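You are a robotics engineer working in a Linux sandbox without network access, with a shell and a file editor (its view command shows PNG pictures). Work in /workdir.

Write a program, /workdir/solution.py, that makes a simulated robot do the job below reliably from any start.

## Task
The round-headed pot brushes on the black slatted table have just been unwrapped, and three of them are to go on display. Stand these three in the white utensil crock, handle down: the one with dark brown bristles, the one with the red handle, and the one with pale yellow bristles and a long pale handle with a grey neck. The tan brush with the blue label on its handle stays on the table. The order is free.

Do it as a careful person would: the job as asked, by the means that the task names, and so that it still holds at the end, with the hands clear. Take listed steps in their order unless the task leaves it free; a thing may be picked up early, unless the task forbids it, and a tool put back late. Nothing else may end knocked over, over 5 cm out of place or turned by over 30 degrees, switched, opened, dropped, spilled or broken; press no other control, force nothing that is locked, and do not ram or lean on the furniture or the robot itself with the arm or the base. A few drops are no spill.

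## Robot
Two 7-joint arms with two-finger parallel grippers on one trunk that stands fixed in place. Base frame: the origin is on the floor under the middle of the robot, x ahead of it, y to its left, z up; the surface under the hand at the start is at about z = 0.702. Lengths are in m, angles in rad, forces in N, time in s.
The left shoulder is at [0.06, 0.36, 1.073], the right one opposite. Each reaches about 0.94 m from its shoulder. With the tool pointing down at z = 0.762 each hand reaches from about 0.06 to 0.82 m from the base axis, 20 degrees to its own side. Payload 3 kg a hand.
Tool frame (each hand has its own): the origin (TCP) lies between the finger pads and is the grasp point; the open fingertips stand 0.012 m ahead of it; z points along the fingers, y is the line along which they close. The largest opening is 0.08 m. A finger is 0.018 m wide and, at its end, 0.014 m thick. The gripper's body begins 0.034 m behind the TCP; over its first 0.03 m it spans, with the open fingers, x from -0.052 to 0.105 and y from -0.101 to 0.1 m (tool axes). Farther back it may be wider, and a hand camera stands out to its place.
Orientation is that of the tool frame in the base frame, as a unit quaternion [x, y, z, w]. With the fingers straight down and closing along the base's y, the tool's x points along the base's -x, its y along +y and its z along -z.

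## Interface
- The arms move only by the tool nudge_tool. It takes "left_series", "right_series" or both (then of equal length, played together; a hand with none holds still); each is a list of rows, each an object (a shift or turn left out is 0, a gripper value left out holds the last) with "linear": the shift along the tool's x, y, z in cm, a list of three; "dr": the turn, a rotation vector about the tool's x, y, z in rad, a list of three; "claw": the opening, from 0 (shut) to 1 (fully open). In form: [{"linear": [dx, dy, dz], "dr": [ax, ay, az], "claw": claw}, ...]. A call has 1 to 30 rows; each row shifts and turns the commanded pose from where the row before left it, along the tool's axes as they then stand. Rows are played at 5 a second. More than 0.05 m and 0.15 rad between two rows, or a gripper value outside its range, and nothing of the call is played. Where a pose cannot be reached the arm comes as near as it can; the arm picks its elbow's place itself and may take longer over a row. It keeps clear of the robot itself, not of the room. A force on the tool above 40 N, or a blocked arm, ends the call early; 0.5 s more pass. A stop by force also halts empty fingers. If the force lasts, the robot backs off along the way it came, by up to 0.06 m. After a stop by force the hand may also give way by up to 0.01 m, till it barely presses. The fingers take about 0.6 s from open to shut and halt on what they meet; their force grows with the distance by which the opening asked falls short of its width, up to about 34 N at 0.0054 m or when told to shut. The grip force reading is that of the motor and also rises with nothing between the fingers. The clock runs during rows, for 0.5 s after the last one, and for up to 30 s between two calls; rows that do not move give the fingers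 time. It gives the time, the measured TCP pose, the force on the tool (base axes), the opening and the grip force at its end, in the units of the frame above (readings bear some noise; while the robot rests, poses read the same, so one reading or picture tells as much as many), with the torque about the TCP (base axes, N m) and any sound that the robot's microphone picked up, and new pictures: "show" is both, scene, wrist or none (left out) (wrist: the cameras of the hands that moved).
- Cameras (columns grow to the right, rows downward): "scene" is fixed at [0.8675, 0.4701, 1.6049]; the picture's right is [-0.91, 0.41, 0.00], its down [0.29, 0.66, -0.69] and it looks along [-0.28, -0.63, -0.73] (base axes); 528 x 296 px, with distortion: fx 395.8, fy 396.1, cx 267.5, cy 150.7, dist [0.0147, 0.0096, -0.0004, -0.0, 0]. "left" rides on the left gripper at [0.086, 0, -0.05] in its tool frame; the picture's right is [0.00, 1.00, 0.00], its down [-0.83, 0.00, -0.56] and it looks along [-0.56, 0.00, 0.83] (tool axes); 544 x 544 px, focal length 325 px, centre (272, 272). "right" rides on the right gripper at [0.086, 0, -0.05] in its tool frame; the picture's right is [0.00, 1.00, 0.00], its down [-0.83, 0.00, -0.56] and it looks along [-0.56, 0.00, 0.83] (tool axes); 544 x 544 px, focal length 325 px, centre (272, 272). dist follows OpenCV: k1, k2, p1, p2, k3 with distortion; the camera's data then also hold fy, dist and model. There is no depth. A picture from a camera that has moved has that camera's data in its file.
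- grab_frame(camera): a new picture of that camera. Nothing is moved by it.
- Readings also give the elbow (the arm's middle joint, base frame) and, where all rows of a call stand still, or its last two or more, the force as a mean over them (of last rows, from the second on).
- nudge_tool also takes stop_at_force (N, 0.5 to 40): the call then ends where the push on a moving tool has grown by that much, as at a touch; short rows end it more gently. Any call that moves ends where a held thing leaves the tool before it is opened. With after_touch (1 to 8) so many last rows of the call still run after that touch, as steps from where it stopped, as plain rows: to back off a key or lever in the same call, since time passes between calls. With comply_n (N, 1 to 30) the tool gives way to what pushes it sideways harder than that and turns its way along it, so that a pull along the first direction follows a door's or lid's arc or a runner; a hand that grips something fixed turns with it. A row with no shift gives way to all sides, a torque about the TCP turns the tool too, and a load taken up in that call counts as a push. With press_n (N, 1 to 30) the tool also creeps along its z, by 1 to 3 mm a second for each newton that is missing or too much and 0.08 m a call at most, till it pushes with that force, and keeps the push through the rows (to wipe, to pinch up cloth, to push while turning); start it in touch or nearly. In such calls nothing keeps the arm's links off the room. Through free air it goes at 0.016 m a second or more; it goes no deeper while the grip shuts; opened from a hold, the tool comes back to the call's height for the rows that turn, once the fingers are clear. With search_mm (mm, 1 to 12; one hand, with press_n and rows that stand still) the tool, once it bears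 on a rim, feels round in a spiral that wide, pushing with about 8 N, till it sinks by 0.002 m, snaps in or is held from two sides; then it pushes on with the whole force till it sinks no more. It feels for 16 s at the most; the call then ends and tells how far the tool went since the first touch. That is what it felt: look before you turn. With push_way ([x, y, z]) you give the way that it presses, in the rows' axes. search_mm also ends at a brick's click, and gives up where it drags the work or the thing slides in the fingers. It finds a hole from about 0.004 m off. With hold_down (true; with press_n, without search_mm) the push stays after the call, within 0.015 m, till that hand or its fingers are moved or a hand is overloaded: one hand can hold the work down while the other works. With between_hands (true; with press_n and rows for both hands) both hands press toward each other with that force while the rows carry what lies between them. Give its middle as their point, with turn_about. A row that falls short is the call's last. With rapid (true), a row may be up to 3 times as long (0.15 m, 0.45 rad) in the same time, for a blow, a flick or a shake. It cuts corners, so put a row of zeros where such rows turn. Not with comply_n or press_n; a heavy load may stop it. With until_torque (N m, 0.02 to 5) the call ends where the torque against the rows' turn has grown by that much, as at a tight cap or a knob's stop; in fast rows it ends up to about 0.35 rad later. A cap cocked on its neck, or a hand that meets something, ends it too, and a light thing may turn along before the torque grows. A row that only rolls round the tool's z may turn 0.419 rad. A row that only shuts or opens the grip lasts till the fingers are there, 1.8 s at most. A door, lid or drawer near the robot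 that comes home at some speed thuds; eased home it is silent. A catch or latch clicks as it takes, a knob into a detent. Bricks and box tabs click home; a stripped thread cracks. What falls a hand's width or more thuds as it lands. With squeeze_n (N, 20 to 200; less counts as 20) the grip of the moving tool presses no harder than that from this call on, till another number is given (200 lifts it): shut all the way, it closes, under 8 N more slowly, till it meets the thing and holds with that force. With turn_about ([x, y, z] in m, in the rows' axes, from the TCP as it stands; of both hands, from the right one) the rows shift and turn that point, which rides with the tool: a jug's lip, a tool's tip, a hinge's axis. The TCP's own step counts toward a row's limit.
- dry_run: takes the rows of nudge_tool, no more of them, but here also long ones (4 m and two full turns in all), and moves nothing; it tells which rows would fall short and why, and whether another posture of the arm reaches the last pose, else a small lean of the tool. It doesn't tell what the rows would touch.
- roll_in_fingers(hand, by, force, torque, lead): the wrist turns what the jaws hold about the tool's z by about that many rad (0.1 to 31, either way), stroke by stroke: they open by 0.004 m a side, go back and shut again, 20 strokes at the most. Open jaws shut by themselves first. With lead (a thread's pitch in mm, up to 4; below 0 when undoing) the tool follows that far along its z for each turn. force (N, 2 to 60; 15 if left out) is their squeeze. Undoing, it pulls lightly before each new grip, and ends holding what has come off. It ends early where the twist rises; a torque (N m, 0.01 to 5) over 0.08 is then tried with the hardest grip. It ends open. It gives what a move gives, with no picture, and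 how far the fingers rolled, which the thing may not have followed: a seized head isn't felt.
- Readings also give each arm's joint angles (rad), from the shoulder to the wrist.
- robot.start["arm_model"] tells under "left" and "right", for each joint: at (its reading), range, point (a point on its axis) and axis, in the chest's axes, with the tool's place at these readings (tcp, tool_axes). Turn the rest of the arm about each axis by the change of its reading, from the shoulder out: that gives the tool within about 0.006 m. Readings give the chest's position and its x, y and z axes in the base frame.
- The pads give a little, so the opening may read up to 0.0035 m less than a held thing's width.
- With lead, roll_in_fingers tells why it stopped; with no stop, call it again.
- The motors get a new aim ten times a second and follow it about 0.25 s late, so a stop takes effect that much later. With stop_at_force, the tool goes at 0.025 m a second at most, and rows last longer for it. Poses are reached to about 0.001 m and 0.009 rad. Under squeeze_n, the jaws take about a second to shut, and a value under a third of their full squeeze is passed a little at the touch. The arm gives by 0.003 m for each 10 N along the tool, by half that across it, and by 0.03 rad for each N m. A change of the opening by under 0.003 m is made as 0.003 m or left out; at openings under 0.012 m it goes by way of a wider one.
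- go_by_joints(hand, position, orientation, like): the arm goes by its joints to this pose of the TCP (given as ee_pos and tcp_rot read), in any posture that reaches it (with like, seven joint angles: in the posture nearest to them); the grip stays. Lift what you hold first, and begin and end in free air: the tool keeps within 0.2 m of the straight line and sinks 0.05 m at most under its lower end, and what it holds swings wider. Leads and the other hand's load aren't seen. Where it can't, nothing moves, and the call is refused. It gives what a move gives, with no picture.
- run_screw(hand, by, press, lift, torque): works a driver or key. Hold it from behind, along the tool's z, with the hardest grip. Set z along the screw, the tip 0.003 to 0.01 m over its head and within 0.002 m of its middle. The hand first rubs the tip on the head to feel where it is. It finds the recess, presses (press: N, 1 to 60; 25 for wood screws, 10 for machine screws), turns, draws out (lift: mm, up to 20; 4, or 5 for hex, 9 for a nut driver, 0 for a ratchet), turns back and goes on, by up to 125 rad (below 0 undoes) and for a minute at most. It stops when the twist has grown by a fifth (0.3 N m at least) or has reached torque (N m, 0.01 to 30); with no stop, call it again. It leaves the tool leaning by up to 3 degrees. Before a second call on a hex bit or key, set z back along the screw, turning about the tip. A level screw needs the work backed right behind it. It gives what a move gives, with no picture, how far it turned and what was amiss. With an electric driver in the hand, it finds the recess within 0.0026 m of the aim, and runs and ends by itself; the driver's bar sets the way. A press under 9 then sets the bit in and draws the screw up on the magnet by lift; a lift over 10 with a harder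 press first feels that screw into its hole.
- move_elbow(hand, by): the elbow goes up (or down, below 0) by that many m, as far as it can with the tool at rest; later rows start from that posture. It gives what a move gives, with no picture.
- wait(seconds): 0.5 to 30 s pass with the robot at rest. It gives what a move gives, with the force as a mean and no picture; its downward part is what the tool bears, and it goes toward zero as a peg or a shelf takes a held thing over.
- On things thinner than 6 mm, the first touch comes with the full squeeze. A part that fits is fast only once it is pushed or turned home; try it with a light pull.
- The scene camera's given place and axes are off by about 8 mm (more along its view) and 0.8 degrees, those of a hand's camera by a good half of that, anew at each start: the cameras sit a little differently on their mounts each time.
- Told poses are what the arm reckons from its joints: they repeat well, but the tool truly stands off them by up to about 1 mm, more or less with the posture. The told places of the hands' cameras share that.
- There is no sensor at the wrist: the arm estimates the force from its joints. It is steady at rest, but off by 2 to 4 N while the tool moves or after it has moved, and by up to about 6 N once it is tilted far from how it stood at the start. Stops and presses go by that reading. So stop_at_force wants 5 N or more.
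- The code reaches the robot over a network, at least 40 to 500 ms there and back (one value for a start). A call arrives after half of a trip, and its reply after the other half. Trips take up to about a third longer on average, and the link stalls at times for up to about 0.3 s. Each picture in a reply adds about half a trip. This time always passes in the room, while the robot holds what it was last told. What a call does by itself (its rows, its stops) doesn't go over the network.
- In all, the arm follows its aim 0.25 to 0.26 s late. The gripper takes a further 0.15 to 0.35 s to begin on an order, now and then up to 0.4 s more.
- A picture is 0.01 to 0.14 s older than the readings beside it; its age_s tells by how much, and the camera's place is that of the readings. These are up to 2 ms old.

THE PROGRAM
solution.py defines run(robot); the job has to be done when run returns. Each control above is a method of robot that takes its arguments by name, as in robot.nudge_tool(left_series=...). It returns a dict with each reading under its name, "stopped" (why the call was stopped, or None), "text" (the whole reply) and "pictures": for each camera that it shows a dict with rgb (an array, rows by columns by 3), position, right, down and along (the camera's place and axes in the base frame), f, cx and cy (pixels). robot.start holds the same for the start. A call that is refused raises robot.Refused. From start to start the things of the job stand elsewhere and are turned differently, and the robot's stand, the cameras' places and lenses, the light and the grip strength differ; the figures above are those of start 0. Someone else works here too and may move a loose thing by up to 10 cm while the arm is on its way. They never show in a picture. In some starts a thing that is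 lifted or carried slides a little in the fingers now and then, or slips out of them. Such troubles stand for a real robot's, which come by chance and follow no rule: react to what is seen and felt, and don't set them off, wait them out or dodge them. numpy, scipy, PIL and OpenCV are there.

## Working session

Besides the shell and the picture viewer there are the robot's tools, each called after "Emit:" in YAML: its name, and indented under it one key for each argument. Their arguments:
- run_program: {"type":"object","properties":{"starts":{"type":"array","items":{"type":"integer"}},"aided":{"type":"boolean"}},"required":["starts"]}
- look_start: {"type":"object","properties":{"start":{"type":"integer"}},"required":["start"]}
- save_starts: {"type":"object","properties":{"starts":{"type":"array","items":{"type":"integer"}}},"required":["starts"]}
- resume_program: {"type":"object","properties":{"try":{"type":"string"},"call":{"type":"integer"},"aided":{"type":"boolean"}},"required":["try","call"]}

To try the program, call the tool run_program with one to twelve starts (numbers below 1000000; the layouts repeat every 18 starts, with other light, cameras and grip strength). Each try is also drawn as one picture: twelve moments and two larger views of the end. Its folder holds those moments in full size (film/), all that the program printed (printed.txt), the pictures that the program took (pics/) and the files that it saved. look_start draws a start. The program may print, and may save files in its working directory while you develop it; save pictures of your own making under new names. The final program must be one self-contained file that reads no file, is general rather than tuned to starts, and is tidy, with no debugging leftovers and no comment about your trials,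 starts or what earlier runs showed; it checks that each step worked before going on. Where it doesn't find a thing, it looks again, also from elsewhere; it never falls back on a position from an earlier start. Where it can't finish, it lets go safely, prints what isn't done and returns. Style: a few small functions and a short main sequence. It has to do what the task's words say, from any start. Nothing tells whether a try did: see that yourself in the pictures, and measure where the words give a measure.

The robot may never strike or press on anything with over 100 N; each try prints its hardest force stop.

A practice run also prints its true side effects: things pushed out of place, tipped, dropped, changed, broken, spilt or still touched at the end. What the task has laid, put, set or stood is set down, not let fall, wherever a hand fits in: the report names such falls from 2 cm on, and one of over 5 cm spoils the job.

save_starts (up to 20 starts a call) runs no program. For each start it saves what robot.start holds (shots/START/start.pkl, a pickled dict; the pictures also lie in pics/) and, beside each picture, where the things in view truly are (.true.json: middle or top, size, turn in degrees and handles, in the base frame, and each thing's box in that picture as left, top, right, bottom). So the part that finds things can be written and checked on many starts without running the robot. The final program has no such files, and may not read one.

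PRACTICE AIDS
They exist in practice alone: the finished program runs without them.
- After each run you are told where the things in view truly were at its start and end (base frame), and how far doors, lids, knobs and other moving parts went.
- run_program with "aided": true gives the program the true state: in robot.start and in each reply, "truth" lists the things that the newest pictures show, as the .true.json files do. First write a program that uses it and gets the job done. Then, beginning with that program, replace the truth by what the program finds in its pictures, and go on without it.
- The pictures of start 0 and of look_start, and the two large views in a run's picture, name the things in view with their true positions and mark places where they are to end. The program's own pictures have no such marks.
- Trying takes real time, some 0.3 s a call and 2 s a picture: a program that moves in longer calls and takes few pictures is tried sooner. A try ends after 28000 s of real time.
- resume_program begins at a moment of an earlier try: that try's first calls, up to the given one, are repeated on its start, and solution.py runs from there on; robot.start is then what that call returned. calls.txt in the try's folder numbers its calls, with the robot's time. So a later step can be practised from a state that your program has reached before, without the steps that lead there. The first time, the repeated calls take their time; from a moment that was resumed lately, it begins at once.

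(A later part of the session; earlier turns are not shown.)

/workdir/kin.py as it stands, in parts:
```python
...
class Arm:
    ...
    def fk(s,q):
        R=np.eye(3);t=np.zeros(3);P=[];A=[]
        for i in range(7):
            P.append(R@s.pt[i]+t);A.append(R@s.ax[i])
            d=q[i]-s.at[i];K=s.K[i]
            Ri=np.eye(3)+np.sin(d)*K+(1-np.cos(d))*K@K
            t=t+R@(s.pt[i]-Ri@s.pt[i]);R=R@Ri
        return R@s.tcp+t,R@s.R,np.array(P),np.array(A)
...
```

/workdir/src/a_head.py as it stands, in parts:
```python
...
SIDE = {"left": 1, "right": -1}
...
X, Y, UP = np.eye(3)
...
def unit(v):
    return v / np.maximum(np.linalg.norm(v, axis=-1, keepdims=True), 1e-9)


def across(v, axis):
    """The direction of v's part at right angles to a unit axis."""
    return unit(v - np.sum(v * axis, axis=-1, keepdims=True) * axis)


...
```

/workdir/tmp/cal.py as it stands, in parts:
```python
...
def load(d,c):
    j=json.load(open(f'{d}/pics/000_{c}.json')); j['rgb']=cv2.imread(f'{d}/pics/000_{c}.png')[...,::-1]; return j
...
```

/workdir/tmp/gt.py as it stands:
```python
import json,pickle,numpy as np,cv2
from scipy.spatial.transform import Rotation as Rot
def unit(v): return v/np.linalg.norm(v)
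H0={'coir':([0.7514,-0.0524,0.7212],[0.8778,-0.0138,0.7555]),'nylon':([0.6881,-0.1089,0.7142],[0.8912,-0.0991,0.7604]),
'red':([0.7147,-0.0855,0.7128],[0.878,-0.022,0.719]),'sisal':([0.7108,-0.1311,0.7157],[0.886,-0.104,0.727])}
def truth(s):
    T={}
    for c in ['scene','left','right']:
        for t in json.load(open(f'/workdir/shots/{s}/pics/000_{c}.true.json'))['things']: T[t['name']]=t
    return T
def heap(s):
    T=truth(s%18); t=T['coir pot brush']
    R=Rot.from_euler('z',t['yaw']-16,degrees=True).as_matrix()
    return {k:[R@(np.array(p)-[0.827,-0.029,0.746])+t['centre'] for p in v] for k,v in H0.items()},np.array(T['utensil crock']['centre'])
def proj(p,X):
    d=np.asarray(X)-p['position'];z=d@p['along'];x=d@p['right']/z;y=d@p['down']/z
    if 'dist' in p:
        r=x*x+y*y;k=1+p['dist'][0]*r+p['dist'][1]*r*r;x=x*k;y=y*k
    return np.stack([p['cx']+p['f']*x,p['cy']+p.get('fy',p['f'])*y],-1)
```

```bash
cd /workdir && ls && ls runs | tail -30 && ls tmp && cat tmp/lib.py && cat tmp/show.py && cat tmp/t3.py
```

```text
__pycache__
base.py
build.sh
ex1.py
ex2.py
ex3.py
kin.py
pics
runs
shots
solution.py
src
start0
tmp
002_start0
003_start0
004_start108
004_start126
004_start144
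004_start18
004_start36
004_start54
004_start72
004_start90
005_start180
005_start181
005_start182
006_start180
cal.py
cal2.py
col.py
col2.py
col3.py
col4.py
f.png
gt.py
k1.py
k2.py
k3.py
lib.py
m.png
mlog.py
mont.py
mont2.py
pics.pkl
right0.png
right1.png
right2.png
scene0.png
scene1.png
show.py
sol_v1.py
t1.py
t2.py
t3.py
t4.py
t5.py
tr.py
tri.py
z.png
z.py
import sys,pickle,time;sys.path.insert(0,'/workdir/tmp')
import gt
exec(open('/workdir/src/a_head.py').read()+open('/workdir/src/b_see.py').read())
np.set_printoptions(precision=3,suppress=True,linewidth=200)
def px(v,P):
    l=(np.asarray(P)-v.eye)@v.axes;return l[...,:2]/np.maximum(l[...,2:],1e-3)*v.focal+v.centre
def poly(im,v,P,c,closed=False): cv2.polylines(im,[np.clip(px(v,P)*8,-1e5,1e5).astype(np.int32)],closed,c,1,cv2.LINE_AA,3)
def draw(im,v,b,pose,c=(0,255,0)):
    p,R=pose;ray=unit(p-v.eye);o=across(circle(40)@v.axes.T,ray);o=unit(o-(HEAD_TUBE+HEAD_RING*np.sqrt(np.abs(1-(o@R[:,2])**2)))[:,None]*ray/np.linalg.norm(p-v.eye))
    poly(im,v,p+HEAD_RING*across(o,R[:,2])+HEAD_TUBE*o,c,True)
    m=p-np.linspace(b.neck,b.end,8)[:,None]*R[:,0];s=unit(np.cross(R[:,0],m-v.eye))*np.linspace(*b.radii,8)[:,None]
    poly(im,v,np.vstack([m+s,(m-s)[::-1]]),c,True)
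def drawc(im,v,p,c=(255,0,255)):
    poly(im,v,p+CROCK_RADIUS*circle(40),c,True);poly(im,v,p+CROCK_RADIUS*circle(40)-.16*UP,c,True)
def sheet(ims,n,path='/workdir/tmp/m.png',k=1):
    o=[]
    for im in ims:
        t=np.zeros((544,544,3),np.uint8);t[:im.shape[0],:im.shape[1]]=im if im.ndim==3 else np.dstack([im]*3);o.append(t)
    while len(o)%n:o.append(o[0]*0)
    m=np.vstack([np.hstack(o[i:i+n]) for i in range(0,len(o),n)])
    cv2.imwrite(path,cv2.resize(m,None,fx=k,fy=k,interpolation=cv2.INTER_AREA)[...,::-1])

def loadrun(d):
    import glob
    d=glob.glob(f'/workdir/runs/*{d}')[-1] if '/' not in d else d
    P,F=pickle.load(open(d+'/log.pkl','rb'))
    for p in P: p['rgb']=cv2.imdecode(p['rgb'],1);p['position']=p.get('eye',p['position'])
    return P,F
BY={b.name:b for b in BRUSHES}

KEY={"dark brown":"coir pot","pale yellow":"nylon pot","red-handled":"red-h"}
def cerr(b,pose,p):
    t=next((t for t in p['truth'] or [] if t['name'].startswith(KEY[b.name])),None)
    return None if t is None else 1000*pose[1].T@(pose[0]-(t['size'][0]/2-.04)*pose[1][:,0]-t['centre'])
from lib import *
P,F=loadrun(sys.argv[1]);ims=[]
for i in map(int,sys.argv[2:]):
    v=View(P[i]);im=P[i]['rgb'].copy();last={}
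    for tag,n,vs,pose in F:
        if i in vs: last[(tag,n)]=pose
    for (tag,n),pose in last.items():
        drawc(im,v,pose) if tag=='crock' else draw(im,v,BY[n],pose)
    cv2.putText(im,str(i),(5,20),0,.7,(255,255,0),2);ims.append(im)
sheet(ims,3 if len(ims)<7 else 4,k=1 if len(ims)<7 else .75)
import sys,pickle;sys.path.insert(0,'/workdir/tmp')
import gt
exec(''.join(open('/workdir/src/'+f).read() for f in ('a_head.py','b_see.py','c_move.py','d_job.py')))
np.set_printoptions(precision=3,suppress=True,linewidth=200)
class R: pass
for s in range(18):
    r=R();r.start=pickle.load(open(f'shots/{s}/start.pkl','rb'));rig=Rig(r);H,c=gt.heap(s);rig.crock=np.r_[c[:2],.862]
    o=f'{s:2d} {rig.mount["left"]*1000} {rig.mount["right"]*1000}'
    for b,k in zip(BRUSHES,['coir','nylon','red']):
        rig.lying[b]=H[k][1]-.006*unit(H[k][1]-H[k][0]),frame(H[k][1]-H[k][0],UP)
        h,g=plan_grasp(rig,b,SIDE);l=compose(invert(g),rig.lying[b])
        o+=f' | {h[0]} s{-l[0][0]:.3f} z{g[1][:,2]}'
    print(o)
```

View /workdir/start0/pics/000_scene.png

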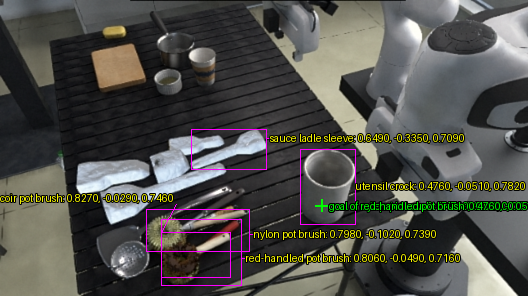

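```bash
cd /workdir && cut -c1-210 runs/005_start181/log.txt | head -150
```

```text
== survey
1 pic 0 scene
    crock q 0.33 [ 0.395 -0.298  0.862] ERR [ 15. -14.]
    plan left [ 0.355 -0.281  1.12 ] z [ 0. -0. -1.] x [-0.924  0.383 -0.   ] {'left': -0.09, 'right': 0.1}
2 go_by r t4 [ 0.33  -0.63   1.153] w 0.0799 F [-0.6, 1.6, 2.1] q [-0.81 -0.56  0.02  2.4   0.01  1.3  -0.01] like7 0.00  
3 go_by l t7 [ 0.355 -0.281  1.12 ] w 0.0799 F [0.1, -1.0, 0.5] q [ 1.17  0.51 -0.04  1.23  0.02  1.41  0.74] like7 0.75  
4 pic 1 left
    crock q 0.61 [ 0.379 -0.285  0.862] ERR [-1. -1.]
== pick_up dark brown
5 pic 2 scene
    spot dark brown q 0.79 [0.86  0.026 0.74 ] [0.928 0.276 0.251] [-0.244 -0.059  0.968] ERR head [-17  -4 -17] grip [-17  -5 -13] tip [-17  -5 -11]
    plan left [0.696 0.044 1.12 ] z [ 0. -0. -1.] x [-0.924  0.383 -0.   ] {'left': -0.09, 'right': -0.09}
6 go_by l t11 [0.696 0.043 1.12 ] w 0.0799 F [-1.3, -2.1, -0.2] q [ 0.46  0.53  0.    1.2  -0.    1.42  0.08] like7 0.07  
7 pic 3 left
    spot dark brown q 0.82 [0.867 0.035 0.766] [0.902 0.269 0.336] [-0.336 -0.049  0.941] ERR head [-1  2  7] grip [-1  2  4] tip [-1  1  1]
    plan right [0.798 0.015 0.743] z [ 0.384  0.115 -0.916] x [-0.878 -0.262 -0.401] {'left': 0.28, 'right': 0.2}
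8 go_by l t15 [0.33  0.63  1.153] w 0.0799 F [2.1, -1.3, -0.3] q [-0.8  -0.56  0.02  2.4   0.01  1.3  -0.01] like7 0.00  
9 go_by r t19 [ 0.67  -0.086  0.916] w 0.0799 F [-2.0, -0.7, 0.4] q [ 1.12  0.56 -0.69  2.01  0.72  0.35 -0.34] like7 0.22  
10 pic 4 right
11 go_by r t22 [0.635 0.028 0.916] w 0.0799 F [-1.9, -0.5, 0.4] q [ 0.31  0.52  0.29  1.9  -0.64  0.41  0.8 ] like7 0.48  
12 pic 5 right
    fit dark brown q [0.76 0.97 0.91 0.86] [0.872 0.035 0.758] [0.921 0.256 0.294] [-0.296 -0.033  0.955] ERR head [ 1  1 -2] grip [ 1  2 -2] tip [ 1  2 -2]
13 nudge r t23 [0.635 0.028 0.916] w 0.0356 F [-2.0, -0.5, 0.4] q [ 0.31  0.52  0.29  1.9  -0.64  0.4   0.8 ]   
    plan right [0.791 0.012 0.734] z [ 0.347  0.097 -0.933] x [-0.899 -0.25  -0.36 ] {'right': 0.34}
14 nudge r t25 [0.773 0.009 0.782] w 0.0356 F [-3.1, 0.8, 0.5] q [ 0.28  1.09  0.26  1.26 -0.57  0.5   0.55]   
15 pic 6 right
    fit dark brown q [0.79 1.   0.92 0.87 0.89] [0.872 0.035 0.757] [0.923 0.259 0.286] [-0.285 -0.041  0.958] ERR head [ 0  1 -3] grip [ 0  1 -2] tip [ 0  2 -2]
    plan right [0.791 0.012 0.735] z [ 0.339  0.095 -0.936] x [-0.901 -0.253 -0.352] {'right': 0.34}
16 nudge r t28 [0.791 0.011 0.739] w 0.0354 F [-1.7, 0.7, 1.7] q [ 0.31  1.26  0.25  1.05 -0.55  0.52  0.51]  STOP stopped in row 2 (right hand): the force on the tool changed by as much as was asked; the  
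17 nudge r t30 [0.79  0.011 0.739] w 0.0189 F [-1.8, -0.3, 2.8] q [ 0.31  1.26  0.26  1.05 -0.55  0.53  0.5 ]   
18 nudge r t32 [0.763 0.004 0.808] w 0.0189 F [-1.5, 0.1, -1.6] q [ 0.27  1.    0.26  1.35 -0.55  0.5   0.55]   
19 nudge r t33 [ 0.72  -0.007  0.927] w 0.0189 F [-2.1, -0.1, -1.0] q [ 0.22  0.65  0.32  1.65 -0.5   0.56  0.56]   
== hand_over right
    plan right [ 0.751 -0.016  0.952] z [-0.039  0.756 -0.654] x [-0.003 -0.654 -0.756] {'right': 2.34}
20 go_by r t37 [ 0.75  -0.015  0.952] w 0.0189 F [-0.1, -0.9, -0.5] q [-0.08  0.84  0.56  1.41  0.59  0.84 -1.68] like7 -1.67  
21 nudge l t38 [0.33  0.63  1.153] w 0.0799 F [-0.4, -0.7, 2.2] q [-0.8  -0.56  0.02  2.41  0.01  1.3  -0.01]   
22 go_by l t41 [0.67  0.165 1.124] w 0.0799 F [-0.3, -1.4, 3.1] q [-0.46  0.24  0.65  1.8   0.71  1.11 -0.15] like7 -0.08  
23 pic 7 left
24 nudge l t42 [0.75  0.135 1.095] w 0.0799 F [-0.2, -1.7, 1.5] q [-0.3   0.56  0.6   1.47  0.52  1.09 -0.03]   
25 pic 8 left
    fit dark brown q [0.95 0.12 0.52 0.53] [0.746 0.055 1.016] [-0.011  0.698  0.716] [-0.058 -0.715  0.696] ERR head [ 9  5 -1] grip [ 9  4 -1] tip [ 9  3 -1]
26 nudge l t48 [0.746 0.068 1.031] w 0.0799 F [0.3, -2.9, 0.7] q [-0.2   0.64  0.6   1.52  0.51  0.89 -0.07]   
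27 nudge l t50 [0.746 0.069 1.031] w 0.0327 F [1.5, -4.0, 1.2] q [-0.2   0.64  0.61  1.52  0.51  0.89 -0.07]   
28 nudge r t52 [ 0.751 -0.015  0.952] w 0.0602 F [-0.1, -0.2, -1.1] q [-0.08  0.84  0.56  1.42  0.59  0.83 -1.68]   
29 nudge r t53 [ 0.754 -0.099  1.024] w 0.0602 F [-0.1, 0.3, -0.3] q [-0.23  0.68  0.57  1.47  0.6   1.   -1.69]   
30 go_by r t56 [ 0.33  -0.63   1.153] w 0.0602 F [1.1, 1.4, 0.6] q [-0.81 -0.56  0.02  2.41  0.01  1.29 -0.01] like7 0.00  
== lower_into_crock left
== survey
    plan left [ 0.286 -0.172  1.12 ] z [ 0.  0. -1.] x [-0.924 -0.383 -0.   ] {'left': 1.42}
31 go_by l t59 [ 0.285 -0.172  1.12 ] w 0.0321 F [1.6, -1.4, -1.3] q [ 1.1   0.06  0.07  1.87 -0.    1.21  1.57] like7 1.56  
32 pic 9 left
    crock q 0.66 [ 0.379 -0.283  0.862] ERR [-1.  1.]
    fit dark brown q [0.83 0.72 0.78] [ 0.281 -0.173  1.096] [-0.024 -0.012  1.   ] [ 0.378 -0.926 -0.002] ERR head [6 7 0] grip [6 5 0] tip [6 3 0]
    plan left [ 0.389 -0.286  0.869] z [-0.093  0.011 -0.996] x [-0.176  0.984  0.028] {'left': 0.26}
33 go_by l t63 [ 0.406 -0.283  1.061] w 0.0321 F [1.2, -2.0, -1.1] q [ 1.    0.67  0.09  1.11  0.02  1.42 -0.32] like7 -0.33  
34 pic 10 left
    crock q 0.42 [ 0.378 -0.284  0.862] ERR [-2.  0.]
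35 nudge l t66 [ 0.399 -0.285  1.004] w 0.0321 F [0.1, -2.5, -2.0] q [ 1.    0.68  0.1   1.24  0.01  1.28 -0.32]   
36 pic 11 left
    crock q 0.35 [ 0.377 -0.284  0.862] ERR [-3.  0.]
37 nudge l t72 [ 0.39  -0.287  0.894] w 0.0321 F [0.3, -2.3, 0.2] q [ 1.03  0.78  0.08  1.35  0.03  1.07 -0.32]   
38 nudge l t74 [ 0.388 -0.288  0.879] w 0.0321 F [-0.1, -1.9, 1.6] q [ 1.03  0.8   0.08  1.35  0.03  1.04 -0.32]  STOP stopped in row 8 (left hand): the force on the tool changed by as much as was asked; the c 
39 nudge l t76 [ 0.388 -0.287  0.879] w 0.0451 F [0.0, -1.8, 1.8] q [ 1.03  0.8   0.08  1.36  0.03  1.04 -0.32]   
40 nudge l t77 [ 0.387 -0.287  0.999] w 0.0451 F [-0.2, -2.9, 0.8] q [ 1.02  0.66  0.09  1.28  0.02  1.25 -0.3 ]   
== survey
    plan left [ 0.334 -0.284  1.12 ] z [ 0.  0. -1.] x [-1. -0. -0.] {'left': -0.1, 'right': 0.12}
41 go_by l t80 [ 0.334 -0.284  1.12 ] w 0.0451 F [2.9, -2.4, -1.5] q [ 1.24  0.48 -0.1   1.27  0.05  1.39  1.15] like7 1.17  
42 pic 12 left
    crock q 0.51 [ 0.38  -0.284  0.862] ERR [-0.  0.]
    standing dark brown q 0.9 [ 0.398 -0.286  0.851] [ 0.135 -0.062  0.989] [ 0.897  0.431 -0.095] ERR head [ 5  1 -9] grip [ 4 -2  2] tip [ 4 -4 10]
== survey
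    plan left [ 0.337 -0.284  1.12 ] z [ 0.  0. -1.] x [-1. -0. -0.] {'left': -0.1, 'right': 0.12}
43 go_by l t82 [ 0.336 -0.284  1.12 ] w 0.0451 F [1.3, -3.1, -1.0] q [ 1.24  0.48 -0.1   1.27  0.05  1.39  1.14] like7 1.17  
44 pic 13 left
    crock q 0.54 [ 0.379 -0.284  0.862] ERR [-1.  0.]
    standing dark brown q 0.95 [ 0.402 -0.281  0.848] [0.174 0.054 0.983] [ 0.981  0.08  -0.178] ERR head [ 3  0 -3] grip [3 2 2] tip [2 3 6]
== pick_up pale yellow
45 pic 14 scene
    spot pale yellow q 0.74 [ 0.892 -0.055  0.764] [0.964 0.081 0.255] [-0.256  0.013  0.966] ERR head [ 2 -8 -7] grip [  2 -11   0] tip [  2 -15  10]
    plan right [ 0.707 -0.062  1.12 ] z [ 0.  0. -1.] x [-1. -0. -0.] {'left': 1.98, 'right': -0.1}
46 go_by l t87 [0.33  0.63  1.153] w 0.0451 F [2.8, -2.3, 0.9] q [-0.8  -0.56  0.01  2.4   0.01  1.3  -0.01] like7 0.00  
47 go_by r t90 [ 0.706 -0.062  1.12 ] w 0.0602 F [0.4, -0.5, 0.6] q [ 0.41  0.54  0.03  1.18 -0.01  1.42  0.44] like7 0.43  
48 pic 15 right
    spot pale yellow q 0.9 [ 0.886 -0.045  0.765] [0.978 0.06  0.201] [-0.202  0.004  0.979] ERR head [-2  3 -5] grip [-3  2  7] tip [-4  0 25]
    plan right [ 0.793 -0.05   0.748] z [ 0.201  0.012 -0.98 ] x [-0.978 -0.06  -0.201] {'left': 1.1, 'right': 0.07}
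49 go_by r t92 [ 0.684 -0.117  0.95 ] w 0.0602 F [-0.7, 0.6, 0.6] q [ 0.04  0.44  0.36  1.88 -0.34  0.68  0.55] like7 0.37  
50 pic 16 right
51 go_by r t95 [0.678 0.002 0.949] w 0.0602 F [-0.3, -0.3, 0.4] q [ 0.56  0.55 -0.02  1.66 -0.12  0.77  0.57] like7 0.54  
52 pic 17 right
    fit pale yellow q [0.88 0.99 0.86 0.93] [ 0.885 -0.045  0.764] [0.962 0.058 0.267] [-0.271  0.067  0.96 ] ERR head [-3  3 -5] grip [-3  2  1] tip [-4  0  9]
53 nudge r t97 [0.677 0.002 0.949] w 0.0362 F [-0.6, -0.1, 0.7] q [ 0.57  0.55 -0.03  1.66 -0.13  0.75  0.57]   
    plan right [ 0.794 -0.05   0.741] z [ 0.267  0.016 -0.964] x [-0.962 -0.058 -0.267] {'right': 0.01}
54 nudge r t99 [ 0.78  -0.049  0.789] w 0.0362 F [-1.0, 0.3, -0.9] q [ 0.44  1.01 -0.04  1.31 -0.12  0.58  0.46]   
55 pic 18 right
    fit pale yellow q [0.76 0.73 0.86 0.94 0.74] [ 0.886 -0.045  0.763] [0.963 0.059 0.262] [-0.267  0.127  0.955] ERR head [-3  4 -5] grip [-3  2  1] tip [-4 -1  9]
    plan right [ 0.795 -0.05   0.741] z [ 0.261  0.016 -0.965] x [-0.963 -0.059 -0.262] {'right': 0.02}
56 nudge r t102 [ 0.795 -0.05   0.74 ] w 0.0362 F [-1.7, 0.3, 1.3] q [ 0.43  1.18 -0.04  1.14 -0.11  0.58  0.44]   
57 nudge r t104 [ 0.795 -0.05   0.74 ] w 0.0159 F [-1.7, 0.3, 0.8] q [ 0.43  1.18 -0.03  1.14 -0.11  0.58  0.44]   
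58 nudge r t106 [ 0.774 -0.051  0.817] w 0.0159 F [-0.4, 1.0, -0.9] q [ 0.45  0.93 -0.04  1.38 -0.12  0.59  0.46]   
59 nudge r t107 [ 0.731 -0.054  0.969] w 0.0159 F [-1.3, 0.0, -1.0] q [ 0.48  0.56 -0.04  1.61 -0.12  0.72  0.47]   
== hand_over right
    plan right [ 0.682 -0.359  1.025] z [-0.466  0.541 -0.7  ] x [ 0.343 -0.619 -0.706] {'right': 2.37}
60 go_by r t112 [ 0.683 -0.359  1.026] w 0.0159 F [2.3, -0.4, -1.4] q [-0.54  0.76  0.57  1.22  0.2   1.8  -2.14] like7 -2.20  
61 nudge l t114 [0.33  0.63  1.153] w 0.0799 F [1.2, -0.9, 1.5] q [-0.8  -0.56  0.01  2.41  0.01  1.3  -0.01]   
62 go_by l t118 [ 0.525 -0.239  1.205] w 0.0799 F [1.6, -2.7, 1.4] q [ 1.37  0.31 -0.52  1.65  0.55  0.49  1.04] like7 1.29  
63 pic 19 left
64 nudge l t119 [ 0.61  -0.224  1.177] w 0.0799 F [0.8, -2.8, 1.1] q [ 1.15  0.48 -0.43  1.46  0.72  0.56  0.85]   
65 pic 20 left
    fit pale yellow q [0.74 0.29 0.73 0.51] [ 0.639 -0.294  1.094] [-0.372  0.63   0.682] [ 0.258 -0.635  0.728] ERR head [ 7  6 -3] grip [ 7  4 -1] tip [7 1 1]
66 nudge l t124 [ 0.631 -0.28   1.109] w 0.0799 F [2.4, -3.0, 4.2] q [ 1.09  0.72 -0.36  1.25  0.75  0.47  0.8 ]   
67 nudge l t126 [ 0.631 -0.281  1.108] w 0.0324 F [0.0, -1.4, 3.7] q [ 1.09  0.72 -0.35  1.25  0.75  0.47  0.8 ]   
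68 nudge r t128 [ 0.683 -0.359  1.026] w 0.0597 F [2.8, -0.6, -0.1] q [-0.55  0.76  0.57  1.23  0.2   1.8  -2.14]   
69 nudge r t129 [ 0.715 -0.399  1.076] w 0.0597 F [2.2, -0.4, -0.2] q [-0.4   1.08  0.58  0.5   0.12  2.18 -2.05]   
!! SETBACK in hand_over the hand was held up
== clear_hands
70 nudge r t130 [ 0.716 -0.398  1.076] w 0.0726 F [2.1, -0.4, 0.0] q [-0.4   1.08  0.58  0.5   0.12  2.18 -2.05]   
71 nudge r t131 [ 0.714 -0.399  1.077] w 0.0726 F [2.2, -0.2, -0.1] q [-0.41  1.06  0.58  0.52  0.12  2.18 -2.05]   
72 go_by r t135 [ 0.33  -0.63   1.154] w 0.0726 F [-0.1, 0.6, 0.3] q [-0.81 -0.56  0.02  2.41  0.01  1.3  -0.01] like7 0.00  
== put_down left
    plan left [0.788 0.062 0.782] z [ 0.06  -0.977 -0.203] x [ 0.012 -0.203  0.979] {'left': 1.61}
73 go_by l t139 [0.788 0.062 0.984] w 0.0324 F [0.9, -2.3, 2.6] q [-0.39  1.04  0.88  1.38  0.85  0.87  1.14] like7 1.18  
74 nudge l t149 [0.788 0.06  0.75 ] w 0.0324 F [1.6, -1.0, 3.6] q [-0.21  1.52  0.75  0.99  0.79  0.95  0.95]  STOP stopped in row 7 (left hand): the force on the tool changed by as much as was asked; the c 
75 nudge l t151 [0.788 0.062 0.75 ] w 0.0454 F [1.6, -1.5, 2.0] q [-0.22  1.52  0.75  0.99  0.79  0.95  0.95]   
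76 nudge l t152 [0.782 0.158 0.769] w 0.0454 F [0.5, -0.9, 2.0] q [-0.4   1.4   0.71  1.17  0.78  1.03  0.91]   
77 nudge l t154 [0.782 0.158 0.969] w 0.0454 F [1.9, -1.8, 1.8] q [-0.52  0.99  0.81  1.45  0.88  1.02  1.06]   
78 go_by l t157 [0.33  0.63  1.154] w 0.0454 F [1.8, -3.7, 0.3] q [-0.82 -0.56  0.03  2.4   0.02  1.3  -0.01] like7 0.00  
== survey
    plan left [ 0.336 -0.284  1.12 ] z [ 0.  0. -1.] x [-1. -0. -0.] {'left': -0.1, 'right': 0.12}
79 go_by l t161 [ 0.336 -0.284  1.12 ] w 0.0454 F [-0.4, -1.1, 0.0] q [ 1.15  0.48  0.03  1.27 -0.01  1.39  1.18] like7 1.17  
80 pic 21 left
    crock q 0.52 [ 0.38  -0.284  0.862] ERR [0. 0.]
    standing dark brown q 0.92 [ 0.403 -0.282  0.846] [0.18  0.042 0.983] [ 0.964  0.191 -0.185] ERR head [ 0  1 -1] grip [0 2 3] tip [0 3 7]
== pick_up pale yellow
    plan right [ 0.7  -0.05  1.12] z [ 0.  0. -1.] x [-1. -0. -0.] {'left': 0.85, 'right': -0.1}
81 go_by l t166 [0.33  0.63  1.153] w 0.0454 F [2.0, -2.8, 1.0] q [-0.81 -0.56  0.02  2.4   0.01  1.3  -0.01] like7 0.00  
82 go_by r t169 [ 0.7   -0.05   1.121] w 0.0726 F [-0.3, -1.0, 0.4] q [ 0.44  0.53  0.02  1.19 -0.01  1.42  0.46] like7 0.45  
83 pic 22 right
    spot pale yellow q 0.88 [0.784 0.03  0.76 ] [-0.08   0.988  0.135] [ 0.444 -0.086  0.892] ERR head [ 80 -32 -76] grip [1 8 7] tip [-114   66  128]
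    plan right [ 0.791 -0.063  0.75 ] z [ 0.076  0.141 -0.987] x [ 0.08  -0.988 -0.135] {'left': 19.8, 'right': 0.32}
84 go_by r t172 [ 0.839 -0.16   0.963] w 0.0726 F [-0.7, 1.5, 0.5] q [ 0.14  0.95  0.16  0.93 -0.    1.17 -1.42] like7 -1.44  
85 pic 23 right
86 go_by r t175 [ 0.72  -0.168  0.953] w 0.0726 F [-0.2, -0.2, 0.0] q [ 0.22  0.49  0.05  1.73  0.14  0.82 -1.47] like7 -1.45  
87 pic 24 right
    fit pale yellow q [0.68 0.91 0.78 0.8 ] [0.788 0.03  0.748] [-0.059  0.994  0.096] [ 0.841 -0.003  0.541] ERR head [ 82 -76 -51] grip [-1  3 -1] tip [-121  115   72]
88 nudge r t177 [ 0.72  -0.168  0.953] w 0.0356 F [-0.1, 0.0, 0.2] q [ 0.22  0.49  0.05  1.73  0.13  0.82 -1.47]   
    plan right [ 0.793 -0.064  0.741] z [ 0.077  0.17  -0.983] x [ 0.064 -0.984 -0.165] {'right': 0.43}
89 nudge r t179 [ 0.789 -0.072  0.789] w 0.0356 F [-0.3, 0.3, -0.6] q [ 0.31  1.06  0.07  1.17  0.09  0.78 -1.36]   
90 pic 25 right
    fit pale yellow q [0.51 0.68 0.77 0.8  0.6 ] [0.788 0.03  0.748] [-0.059  0.994  0.095] [ 0.84  -0.002  0.542] ERR head [ 82 -76 -52] grip [-2  2 -1] tip [-121  115   72]
    plan right [ 0.793 -0.064  0.741] z [ 0.077  0.169 -0.983] x [ 0.064 -0.984 -0.164] {'right': 0.43}
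```

```bash
cd /workdir && cat kin.py && cat tmp/gt.py && cat tmp/k3.py | head -60 && python3 -c "
import pickle
s=pickle.load(open('shots/0/start.pkl','rb'))
import json
for h in ('left','right'):
  print(h)
  for k,v in s['arm_model'][h].items(): print(' ',k,v)
"
```

```text
import numpy as np
from scipy.spatial.transform import Rotation as Rot
class Arm:
    def __init__(s, model, chest):
        s.at=np.array(model['at']); s.lim=np.array(model['range'])
        s.pt=np.array(model['point'])+chest; s.ax=np.array(model['axis']); s.ax/=np.linalg.norm(s.ax,axis=1)[:,None]
        s.tcp=np.array(model['tcp'])+chest; s.R=Rot.from_matrix(np.array(model['tool_axes']).T).as_matrix()
        s.K=[np.array([[0,-a[2],a[1]],[a[2],0,-a[0]],[-a[1],a[0],0]]) for a in s.ax]
    def fk(s,q):
        R=np.eye(3);t=np.zeros(3);P=[];A=[]
        for i in range(7):
            P.append(R@s.pt[i]+t);A.append(R@s.ax[i])
            d=q[i]-s.at[i];K=s.K[i]
            Ri=np.eye(3)+np.sin(d)*K+(1-np.cos(d))*K@K
            t=t+R@(s.pt[i]-Ri@s.pt[i]);R=R@Ri
        return R@s.tcp+t,R@s.R,np.array(P),np.array(A)
    def ik(s,p,R,q0,it=80,m=0.03):
        q=np.array(q0,float)
        for _ in range(it):
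            p1,R1,P,A=s.fk(q)
            e=np.r_[p-p1,0.3*Rot.from_matrix(R@R1.T).as_rotvec()]
            if np.linalg.norm(e)<2e-4: return q,True
            J=np.vstack([np.cross(A,p1-P).T,0.3*A.T])
            dq=J.T@np.linalg.solve(J@J.T+1e-4*np.eye(6),e)
            dq*=min(1,0.4/np.abs(dq).max())
            q=np.clip(q+dq,s.lim[:,0]+m,s.lim[:,1]-m)
        return q,False
import json,pickle,numpy as np,cv2
from scipy.spatial.transform import Rotation as Rot
def unit(v): return v/np.linalg.norm(v)
H0={'coir':([0.7514,-0.0524,0.7212],[0.8778,-0.0138,0.7555]),'nylon':([0.6881,-0.1089,0.7142],[0.8912,-0.0991,0.7604]),
'red':([0.7147,-0.0855,0.7128],[0.878,-0.022,0.719]),'sisal':([0.7108,-0.1311,0.7157],[0.886,-0.104,0.727])}
def truth(s):
    T={}
    for c in ['scene','left','right']:
        for t in json.load(open(f'/workdir/shots/{s}/pics/000_{c}.true.json'))['things']: T[t['name']]=t
    return T
def heap(s):
    T=truth(s%18); t=T['coir pot brush']
    R=Rot.from_euler('z',t['yaw']-16,degrees=True).as_matrix()
    return {k:[R@(np.array(p)-[0.827,-0.029,0.746])+t['centre'] for p in v] for k,v in H0.items()},np.array(T['utensil crock']['centre'])
def proj(p,X):
    d=np.asarray(X)-p['position'];z=d@p['along'];x=d@p['right']/z;y=d@p['down']/z
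    if 'dist' in p:
        r=x*x+y*y;k=1+p['dist'][0]*r+p['dist'][1]*r*r;x=x*k;y=y*k
    return np.stack([p['cx']+p['f']*x,p['cy']+p.get('fy',p['f'])*y],-1)
from lib import *
H0={'coir':([0.7485,-0.0515,0.7135],[0.872,-0.017,0.757]),'nylon':([0.682,-0.108,0.711],[0.883,-0.098,0.762]),'red':([0.709,-0.0835,0.713],[0.872,-0.02,0.72])}
gt.H0=H0
def spare(sh,p,R):
    z=R[:,2];heel=p-0.207*z;w=heel+0.088*across(sh-heel,z);return 0.7194-np.linalg.norm(w-sh)
for s in (0,1,2,5,6,7,15):
    H,c=gt.heap(s)
    for k,d in zip(H,(.075,.094,.105)):
        e,h=H[k];u=unit(h-e);out=f'{s:2d} {k:6s}'
        for hand,sh in (('L',np.array([.06,.36,1.073])),('R',np.array([.06,-.36,1.073]))):
            out+=' | '+hand
            for ds,dl,roll in ((0,0,0),(.02,0,0),(0,8,0),(0,0,10)):
                R=frame(-u,-UP);R=R@turn(Y*np.radians(-dl))
                out+=' %4.0f'%(1000*max(spare(sh,h-(d+ds)*u,R@turn(X*np.radians(r))) for r in (roll,-roll)))
        print(out)
S=pickle.load(open('shots/0/start.pkl','rb'));m=S['arm_model']['right'];P=np.array(m['point']);print(np.linalg.norm(P[3]-P[0]),np.linalg.norm(P[4]-P[3]),P[4]-m['tcp'])
left
  at [0.28554, -0.22567, 0.11798, 2.31483, 0.03037, 1.05331, 0.38589]
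  range [[-2.86234, 2.86234], [-1.72788, 1.72788], [-2.86234, 2.86234], [0.10472, 3.03687], [-2.86234, 2.86234], [-0.57596, 3.12414], [-3.64774, 2.07694]]
  point [[0.06, 0.36, 0.0], [0.06, 0.36, 0.0], [-0.0078, 0.3799, 0.308], [0.066, 0.3481, 0.3263], [0.4119, 0.205, 0.2072], [0.4119, 0.205, 0.2072], [0.4932, 0.172, 0.1]]
  axis [[0.0, 0.0, -1.0], [0.2817, 0.9595, 0.0], [0.2147, -0.063, -0.9746], [0.3899, 0.9205, 0.0264], [-0.8043, 0.3264, 0.4966], [0.376, 0.9266, 0.0], [0.002, -0.0008, 1.0]]
  slides [False, False, False, False, False, False, False]
  tcp [0.493, 0.1721, 0.0]
  tool_axes [[-1.0, -0.0004, 0.002], [-0.0004, 1.0, 0.0008], [-0.002, 0.0008, -1.0]]
right
  at [0.16406, -0.22986, 0.12863, 2.1855, 0.03142, 1.18508, 0.27698]
  range [[-2.86234, 2.86234], [-1.72788, 1.72788], [-2.86234, 2.86234], [0.10472, 3.03687], [-2.86234, 2.86234], [-0.57596, 3.12414], [-3.64774, 2.07694]]
  point [[0.06, -0.36, 0.0], [0.06, -0.36, 0.0], [-0.011, -0.3718, 0.3077], [0.0658, -0.3483, 0.3263], [0.4371, -0.2399, 0.258], [0.4371, -0.2399, 0.258], [0.5217, -0.2158, 0.1509]]
  axis [[0.0, 0.0, 1.0], [-0.1633, 0.9866, 0.0], [-0.2248, -0.0372, 0.9737], [-0.2851, 0.958, -0.0292], [0.8908, 0.2536, -0.377], [-0.2739, 0.9618, -0.0001], [-0.0007, -0.0003, -1.0]]
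  slides [False, False, False, False, False, False, False]
  tcp [0.5216, -0.2158, 0.0509]
  tool_axes [[-1.0, -0.0004, 0.0007], [-0.0004, 1.0, -0.0003], [-0.0007, -0.0003, -1.0]]
```

```bash
cd /workdir && cat > tmp/k4.py <<'EOF'
import sys;sys.path.insert(0,'/workdir');sys.path.insert(0,'/workdir/tmp')
from lib import *
from kin import Arm
UPPER_ARM, FOREARM = 0.3265, 0.3928
def posture(shoulder, hand, tools, swing):
    axis = tools[1][..., 2]
    heel = tools[0] - 0.207 * axis - shoulder
    fore = heel
    for _ in range(IT):
        wrist = heel - 0.088 * across(fore, axis)
        line, span = unit(wrist), np.linalg.norm(wrist, axis=-1, keepdims=True)
        raised = np.cos(swing) * across(UP, line) + np.sin(swing) * unit(np.cross(line, UP))
        foot = np.clip((UPPER_ARM ** 2 - FOREARM ** 2 + span ** 2) / (2 * span), -UPPER_ARM, UPPER_ARM)
        elbow, hinge = foot * line + np.sqrt(UPPER_ARM ** 2 - foot ** 2) * raised, np.cross(raised, line)
        fore = unit(wrist - elbow + 0.2144 * np.cross(hinge, wrist - elbow))
    upper = unit(elbow - 0.2605 * np.cross(hinge, elbow))
    tilt = unit(np.cross(UP, upper)); tilt = tilt * np.sign(np.sum(tilt * hinge, axis=-1, keepdims=True))
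    axes = np.stack(np.broadcast_arrays(Y, UP, tilt, upper, hinge, fore, unit(np.cross(fore, axis)), axis, tools[1][..., 1]), axis=-2)
    before, about, after = axes[..., :-2, :], axes[..., 1:-1, :], axes[..., 2:, :]
    angles = np.arctan2(np.sum(np.cross(before, after) * about, axis=-1), np.sum(before * after, axis=-1))
    angles[..., ::2] *= -SIDE[hand]
    return wrist + shoulder, elbow + shoulder, angles
S=pickle.load(open('/workdir/shots/0/start.pkl','rb'))
rng=np.random.default_rng(0)
for IT in (2,4,8):
  for hand in SIDE:
    A=Arm(S['arm_model'][hand],np.array(S['chest position']));sh=A.pt[0];E=[]
    for k in range(300):
        q=np.array([rng.uniform(-1,1),rng.uniform(.2,1.3),rng.uniform(-1,1),rng.uniform(.9,2.4),rng.uniform(-1,1),rng.uniform(.4,2),rng.uniform(-2.5,2)])
        p,R,P,ax=A.fk(q);line=unit(P[4]-sh);o=across(P[3]-sh,line);sw=np.arctan2(o@unit(np.cross(line,UP)),o@across(UP,line))
        w,e,a=posture(sh,hand,(p,R),sw);E.append(np.abs(a-q))
    E=np.array(E);print(IT,hand,np.median(E,0),np.percentile(E,95,axis=0))
EOF
python3 tmp/k4.py; cut -c1-200 runs/005_start182/log.txt | grep -n -E "==|!!|plan|REFUSED" | head -90
```

```text
2 left [0.004 0.002 0.001 0.009 0.004 0.003 0.008] [0.018 0.009 0.013 0.035 0.024 0.01  0.037]
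2 right [0.004 0.002 0.001 0.008 0.003 0.003 0.007] [0.016 0.009 0.012 0.032 0.023 0.01  0.039]
4 left [0.    0.001 0.    0.001 0.    0.001 0.001] [0.001 0.001 0.002 0.004 0.004 0.001 0.005]
4 right [0.    0.001 0.    0.002 0.    0.001 0.001] [0.002 0.001 0.002 0.005 0.006 0.002 0.008]
8 left [0.    0.    0.    0.001 0.    0.001 0.   ] [0.001 0.001 0.001 0.002 0.001 0.001 0.001]
8 right [0.    0.001 0.    0.001 0.    0.001 0.   ] [0.001 0.001 0.001 0.002 0.001 0.001 0.001]
1:== survey
4:    plan right [ 0.64  -0.186  1.12 ] z [ 0.  0. -1.] x [-1. -0. -0.] {'left': 7.16, 'right': -0.1}
9:== pick_up dark brown
12:    plan left [0.573 0.114 1.12 ] z [ 0.  0. -1.] x [-1. -0. -0.] {'left': -0.1, 'right': -0.1}
17:    plan left [0.685 0.1   0.737] z [ 0.239  0.415 -0.878] x [ 0.273 -0.896 -0.349] {'left': 7.04, 'right': 18.71}
24:    plan left [0.686 0.098 0.74 ] z [ 0.237  0.402 -0.885] x [ 0.29  -0.898 -0.33 ] {'left': 6.8}
28:    plan left [0.686 0.099 0.74 ] z [ 0.238  0.403 -0.884] x [ 0.285 -0.899 -0.333] {'left': 6.89}
33:== hand_over left
34:    plan left [ 0.373 -0.152  0.953] z [ 0.172 -0.749 -0.64 ] x [-0.333  0.568 -0.753] {'left': 1.66}
35:20 go_by_joints REFUSED [0.37318042348263286, -0.15194438461588494, 0.9525048425787426] it found no way there; nothing moved
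36:!! SETBACK in hand_over a move was refused (it found no way there; nothing moved)
37:== clear_hands
38:== put_down left
39:    plan left [0.687 0.099 0.76 ] z [-0.048  0.335 -0.941] x [ 0.709 -0.652 -0.269] {'left': 0.75}
46:== survey
47:    plan right [ 0.648 -0.192  1.12 ] z [ 0.  0. -1.] x [-1. -0. -0.] {'left': 10.1, 'right': -0.1}
51:== pick_up dark brown
52:    plan left [0.591 0.1   1.12 ] z [ 0.  0. -1.] x [-1. -0. -0.] {'left': -0.1, 'right': -0.1}
57:    plan left [0.685 0.094 0.737] z [-0.019  0.125 -0.992] x [ 0.789 -0.608 -0.092] {'left': 0.59, 'right': 19.05}
64:    plan left [0.687 0.093 0.735] z [ 0.07   0.056 -0.996] x [ 0.785 -0.619  0.02 ] {'left': 0.66}
68:    plan left [0.686 0.094 0.735] z [ 0.066  0.059 -0.996] x [ 0.785 -0.619  0.015] {'left': 0.66}
73:== hand_over left
74:    plan left [ 0.372 -0.152  0.95 ] z [ 0.732 -0.302 -0.611] x [-0.336  0.62  -0.709] {'left': 1.66}
75:43 go_by_joints REFUSED [0.37192507368707595, -0.15226078139921548, 0.9504551140596514] it found no way there; nothing moved
76:!! SETBACK in hand_over a move was refused (it found no way there; nothing moved)
77:== clear_hands
78:== put_down left
79:    plan left [0.688 0.095 0.756] z [-0.243 -0.468 -0.85 ] x [ 0.97  -0.142 -0.199] {'left': 0.65}
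86:== survey
87:    plan right [ 0.648 -0.193  1.12 ] z [ 0.  0. -1.] x [-1. -0. -0.] {'left': 10.2, 'right': -0.1}
91:== pick_up dark brown
92:    plan left [0.589 0.094 1.12 ] z [ 0.  0. -1.] x [-1. -0. -0.] {'left': -0.1, 'right': -0.1}
97:    plan left [0.665 0.07  0.726] z [-0.073  0.019 -0.997] x [ 0.966 -0.249 -0.075] {'left': 0.0, 'right': 19.46}
104:    plan left [0.667 0.069 0.73 ] z [ 0.146 -0.038 -0.989] x [ 0.956 -0.25   0.15 ] {'left': 0.0}
108:    plan left [0.667 0.069 0.729] z [ 0.152 -0.04  -0.988] x [ 0.956 -0.249  0.157] {'left': 0.0}
113:== hand_over left
114:    plan left [ 0.374 -0.153  0.949] z [ 0.383 -0.6   -0.703] x [-0.342  0.615 -0.711] {'left': 1.66}
127:== lower_into_crock right
128:== survey
129:    plan right [ 0.705 -0.048  1.12 ] z [ 0. -0. -1.] x [-0.924  0.383 -0.   ] {'right': 1.07}
134:    plan right [ 0.7   -0.19   0.872] z [-0.084 -0.006 -0.996] x [-0.495 -0.868  0.047] {'right': -0.0}
145:== survey
146:    plan right [ 0.652 -0.195  1.12 ] z [ 0.  0. -1.] x [-1. -0. -0.] {'left': 11.71, 'right': -0.1}
151:== survey
152:    plan right [ 0.649 -0.192  1.12 ] z [ 0.  0. -1.] x [-1. -0. -0.] {'left': 10.39, 'right': -0.1}
157:== pick_up pale yellow
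160:    plan left [0.64  0.097 1.12 ] z [ 0.  0. -1.] x [-1. -0. -0.] {'left': -0.1, 'right': -0.04}
165:    plan left [0.739 0.096 0.748] z [-0.002  0.246 -0.969] x [ 0.007 -0.969 -0.246] {'left': 5.44, 'right': 19.75}
166:95 go_by_joints REFUSED [0.7995868118956656, -0.025070197416746917, 0.9435847108386807] it found no way there; nothing moved
167:!! SETBACK in pick_up a move was refused (it found no way there; nothing moved)
168:== clear_hands
172:== survey
173:    plan right [ 0.649 -0.193  1.12 ] z [ 0.  0. -1.] x [-1. -0. -0.] {'left': 10.46, 'right': -0.1}
178:== pick_up pale yellow
179:    plan left [0.646 0.092 1.12 ] z [ 0.  0. -1.] x [-1. -0. -0.] {'left': -0.1, 'right': -0.01}
184:    plan left [0.739 0.097 0.747] z [-0.002  0.246 -0.969] x [ 0.007 -0.969 -0.246] {'left': 5.44, 'right': 19.42}
185:104 go_by_joints REFUSED [0.8000428711386259, -0.02492784543518134, 0.9430886321876685] it found no way there; nothing moved
186:!! SETBACK in pick_up a move was refused (it found no way there; nothing moved)
187:== clear_hands
191:== survey
192:    plan right [ 0.648 -0.193  1.12 ] z [ 0.  0. -1.] x [-1. -0. -0.] {'left': 10.23, 'right': -0.1}
197:== pick_up pale yellow
198:    plan left [0.646 0.092 1.12 ] z [ 0.  0. -1.] x [-1. -0. -0.] {'left': -0.1, 'right': -0.01}
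203:    plan left [0.74  0.096 0.745] z [ 0.     0.228 -0.974] x [-0.001 -0.974 -0.228] {'left': 4.96, 'right': 19.49}
204:113 go_by_joints REFUSED [0.7998306828990334, -0.02229476224302339, 0.9436559086708199] it found no way there; nothing moved
205:!! SETBACK in pick_up a move was refused (it found no way there; nothing moved)
206:== clear_hands
210:== survey
211:    plan right [ 0.648 -0.193  1.12 ] z [ 0.  0. -1.] x [-1. -0. -0.] {'left': 10.24, 'right': -0.1}
216:== pick_up red-handled
219:    plan left [0.583 0.085 1.12 ] z [ 0.  0. -1.] x [-1. -0. -0.] {'left': -0.1, 'right': -0.1}
224:    plan left [0.697 0.072 0.727] z [ 0.28   0.248 -0.927] x [ 0.323 -0.934 -0.152] {'left': 6.64, 'right': 19.17}
231:    plan left [0.701 0.072 0.718] z [ 0.272  0.264 -0.925] x [ 0.342 -0.926 -0.163] {'left': 6.77}
235:    plan left [0.701 0.073 0.717] z [ 0.273  0.264 -0.925] x [ 0.337 -0.927 -0.165] {'left': 6.9}
237:!! SETBACK in pick_up the hand was held up
238:== clear_hands
243:== survey
244:    plan right [ 0.648 -0.193  1.12 ] z [ 0.  0. -1.] x [-1. -0. -0.] {'left': 10.32, 'right': -0.1}
249:== pick_up red-handled
250:    plan left [0.597 0.073 1.12 ] z [ 0.  0. -1.] x [-1. -0. -0.] {'left': -0.1, 'right': -0.1}
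255:    plan left [0.69  0.074 0.739] z [ 0.228  0.36  -0.905] x [ 0.365 -0.893 -0.264] {'left': 5.93, 'right': 19.46}
262:    plan left [0.708 0.05  0.718] z [ 0.271  0.263 -0.926] x [ 0.349 -0.923 -0.16 ] {'left': 7.35}
266:    plan left [0.708 0.052 0.718] z [ 0.28   0.24  -0.929] x [ 0.336 -0.931 -0.14 ] {'left': 7.65}
268:!! SETBACK in pick_up the hand was held up
269:== clear_hands
274:== survey
275:    plan right [ 0.649 -0.193  1.12 ] z [ 0.  0. -1.] x [-1. -0. -0.] {'left': 10.49, 'right': -0.1}
280:== pick_up red-handled
281:    plan left [0.597 0.075 1.12 ] z [ 0.  0. -1.] x [-1. -0. -0.] {'left': -0.1, 'right': -0.1}
286:    plan left [0.709 0.036 0.722] z [ 0.267  0.286 -0.92 ] x [ 0.332 -0.924 -0.191] {'left': 8.62, 'right': 21.01}
```

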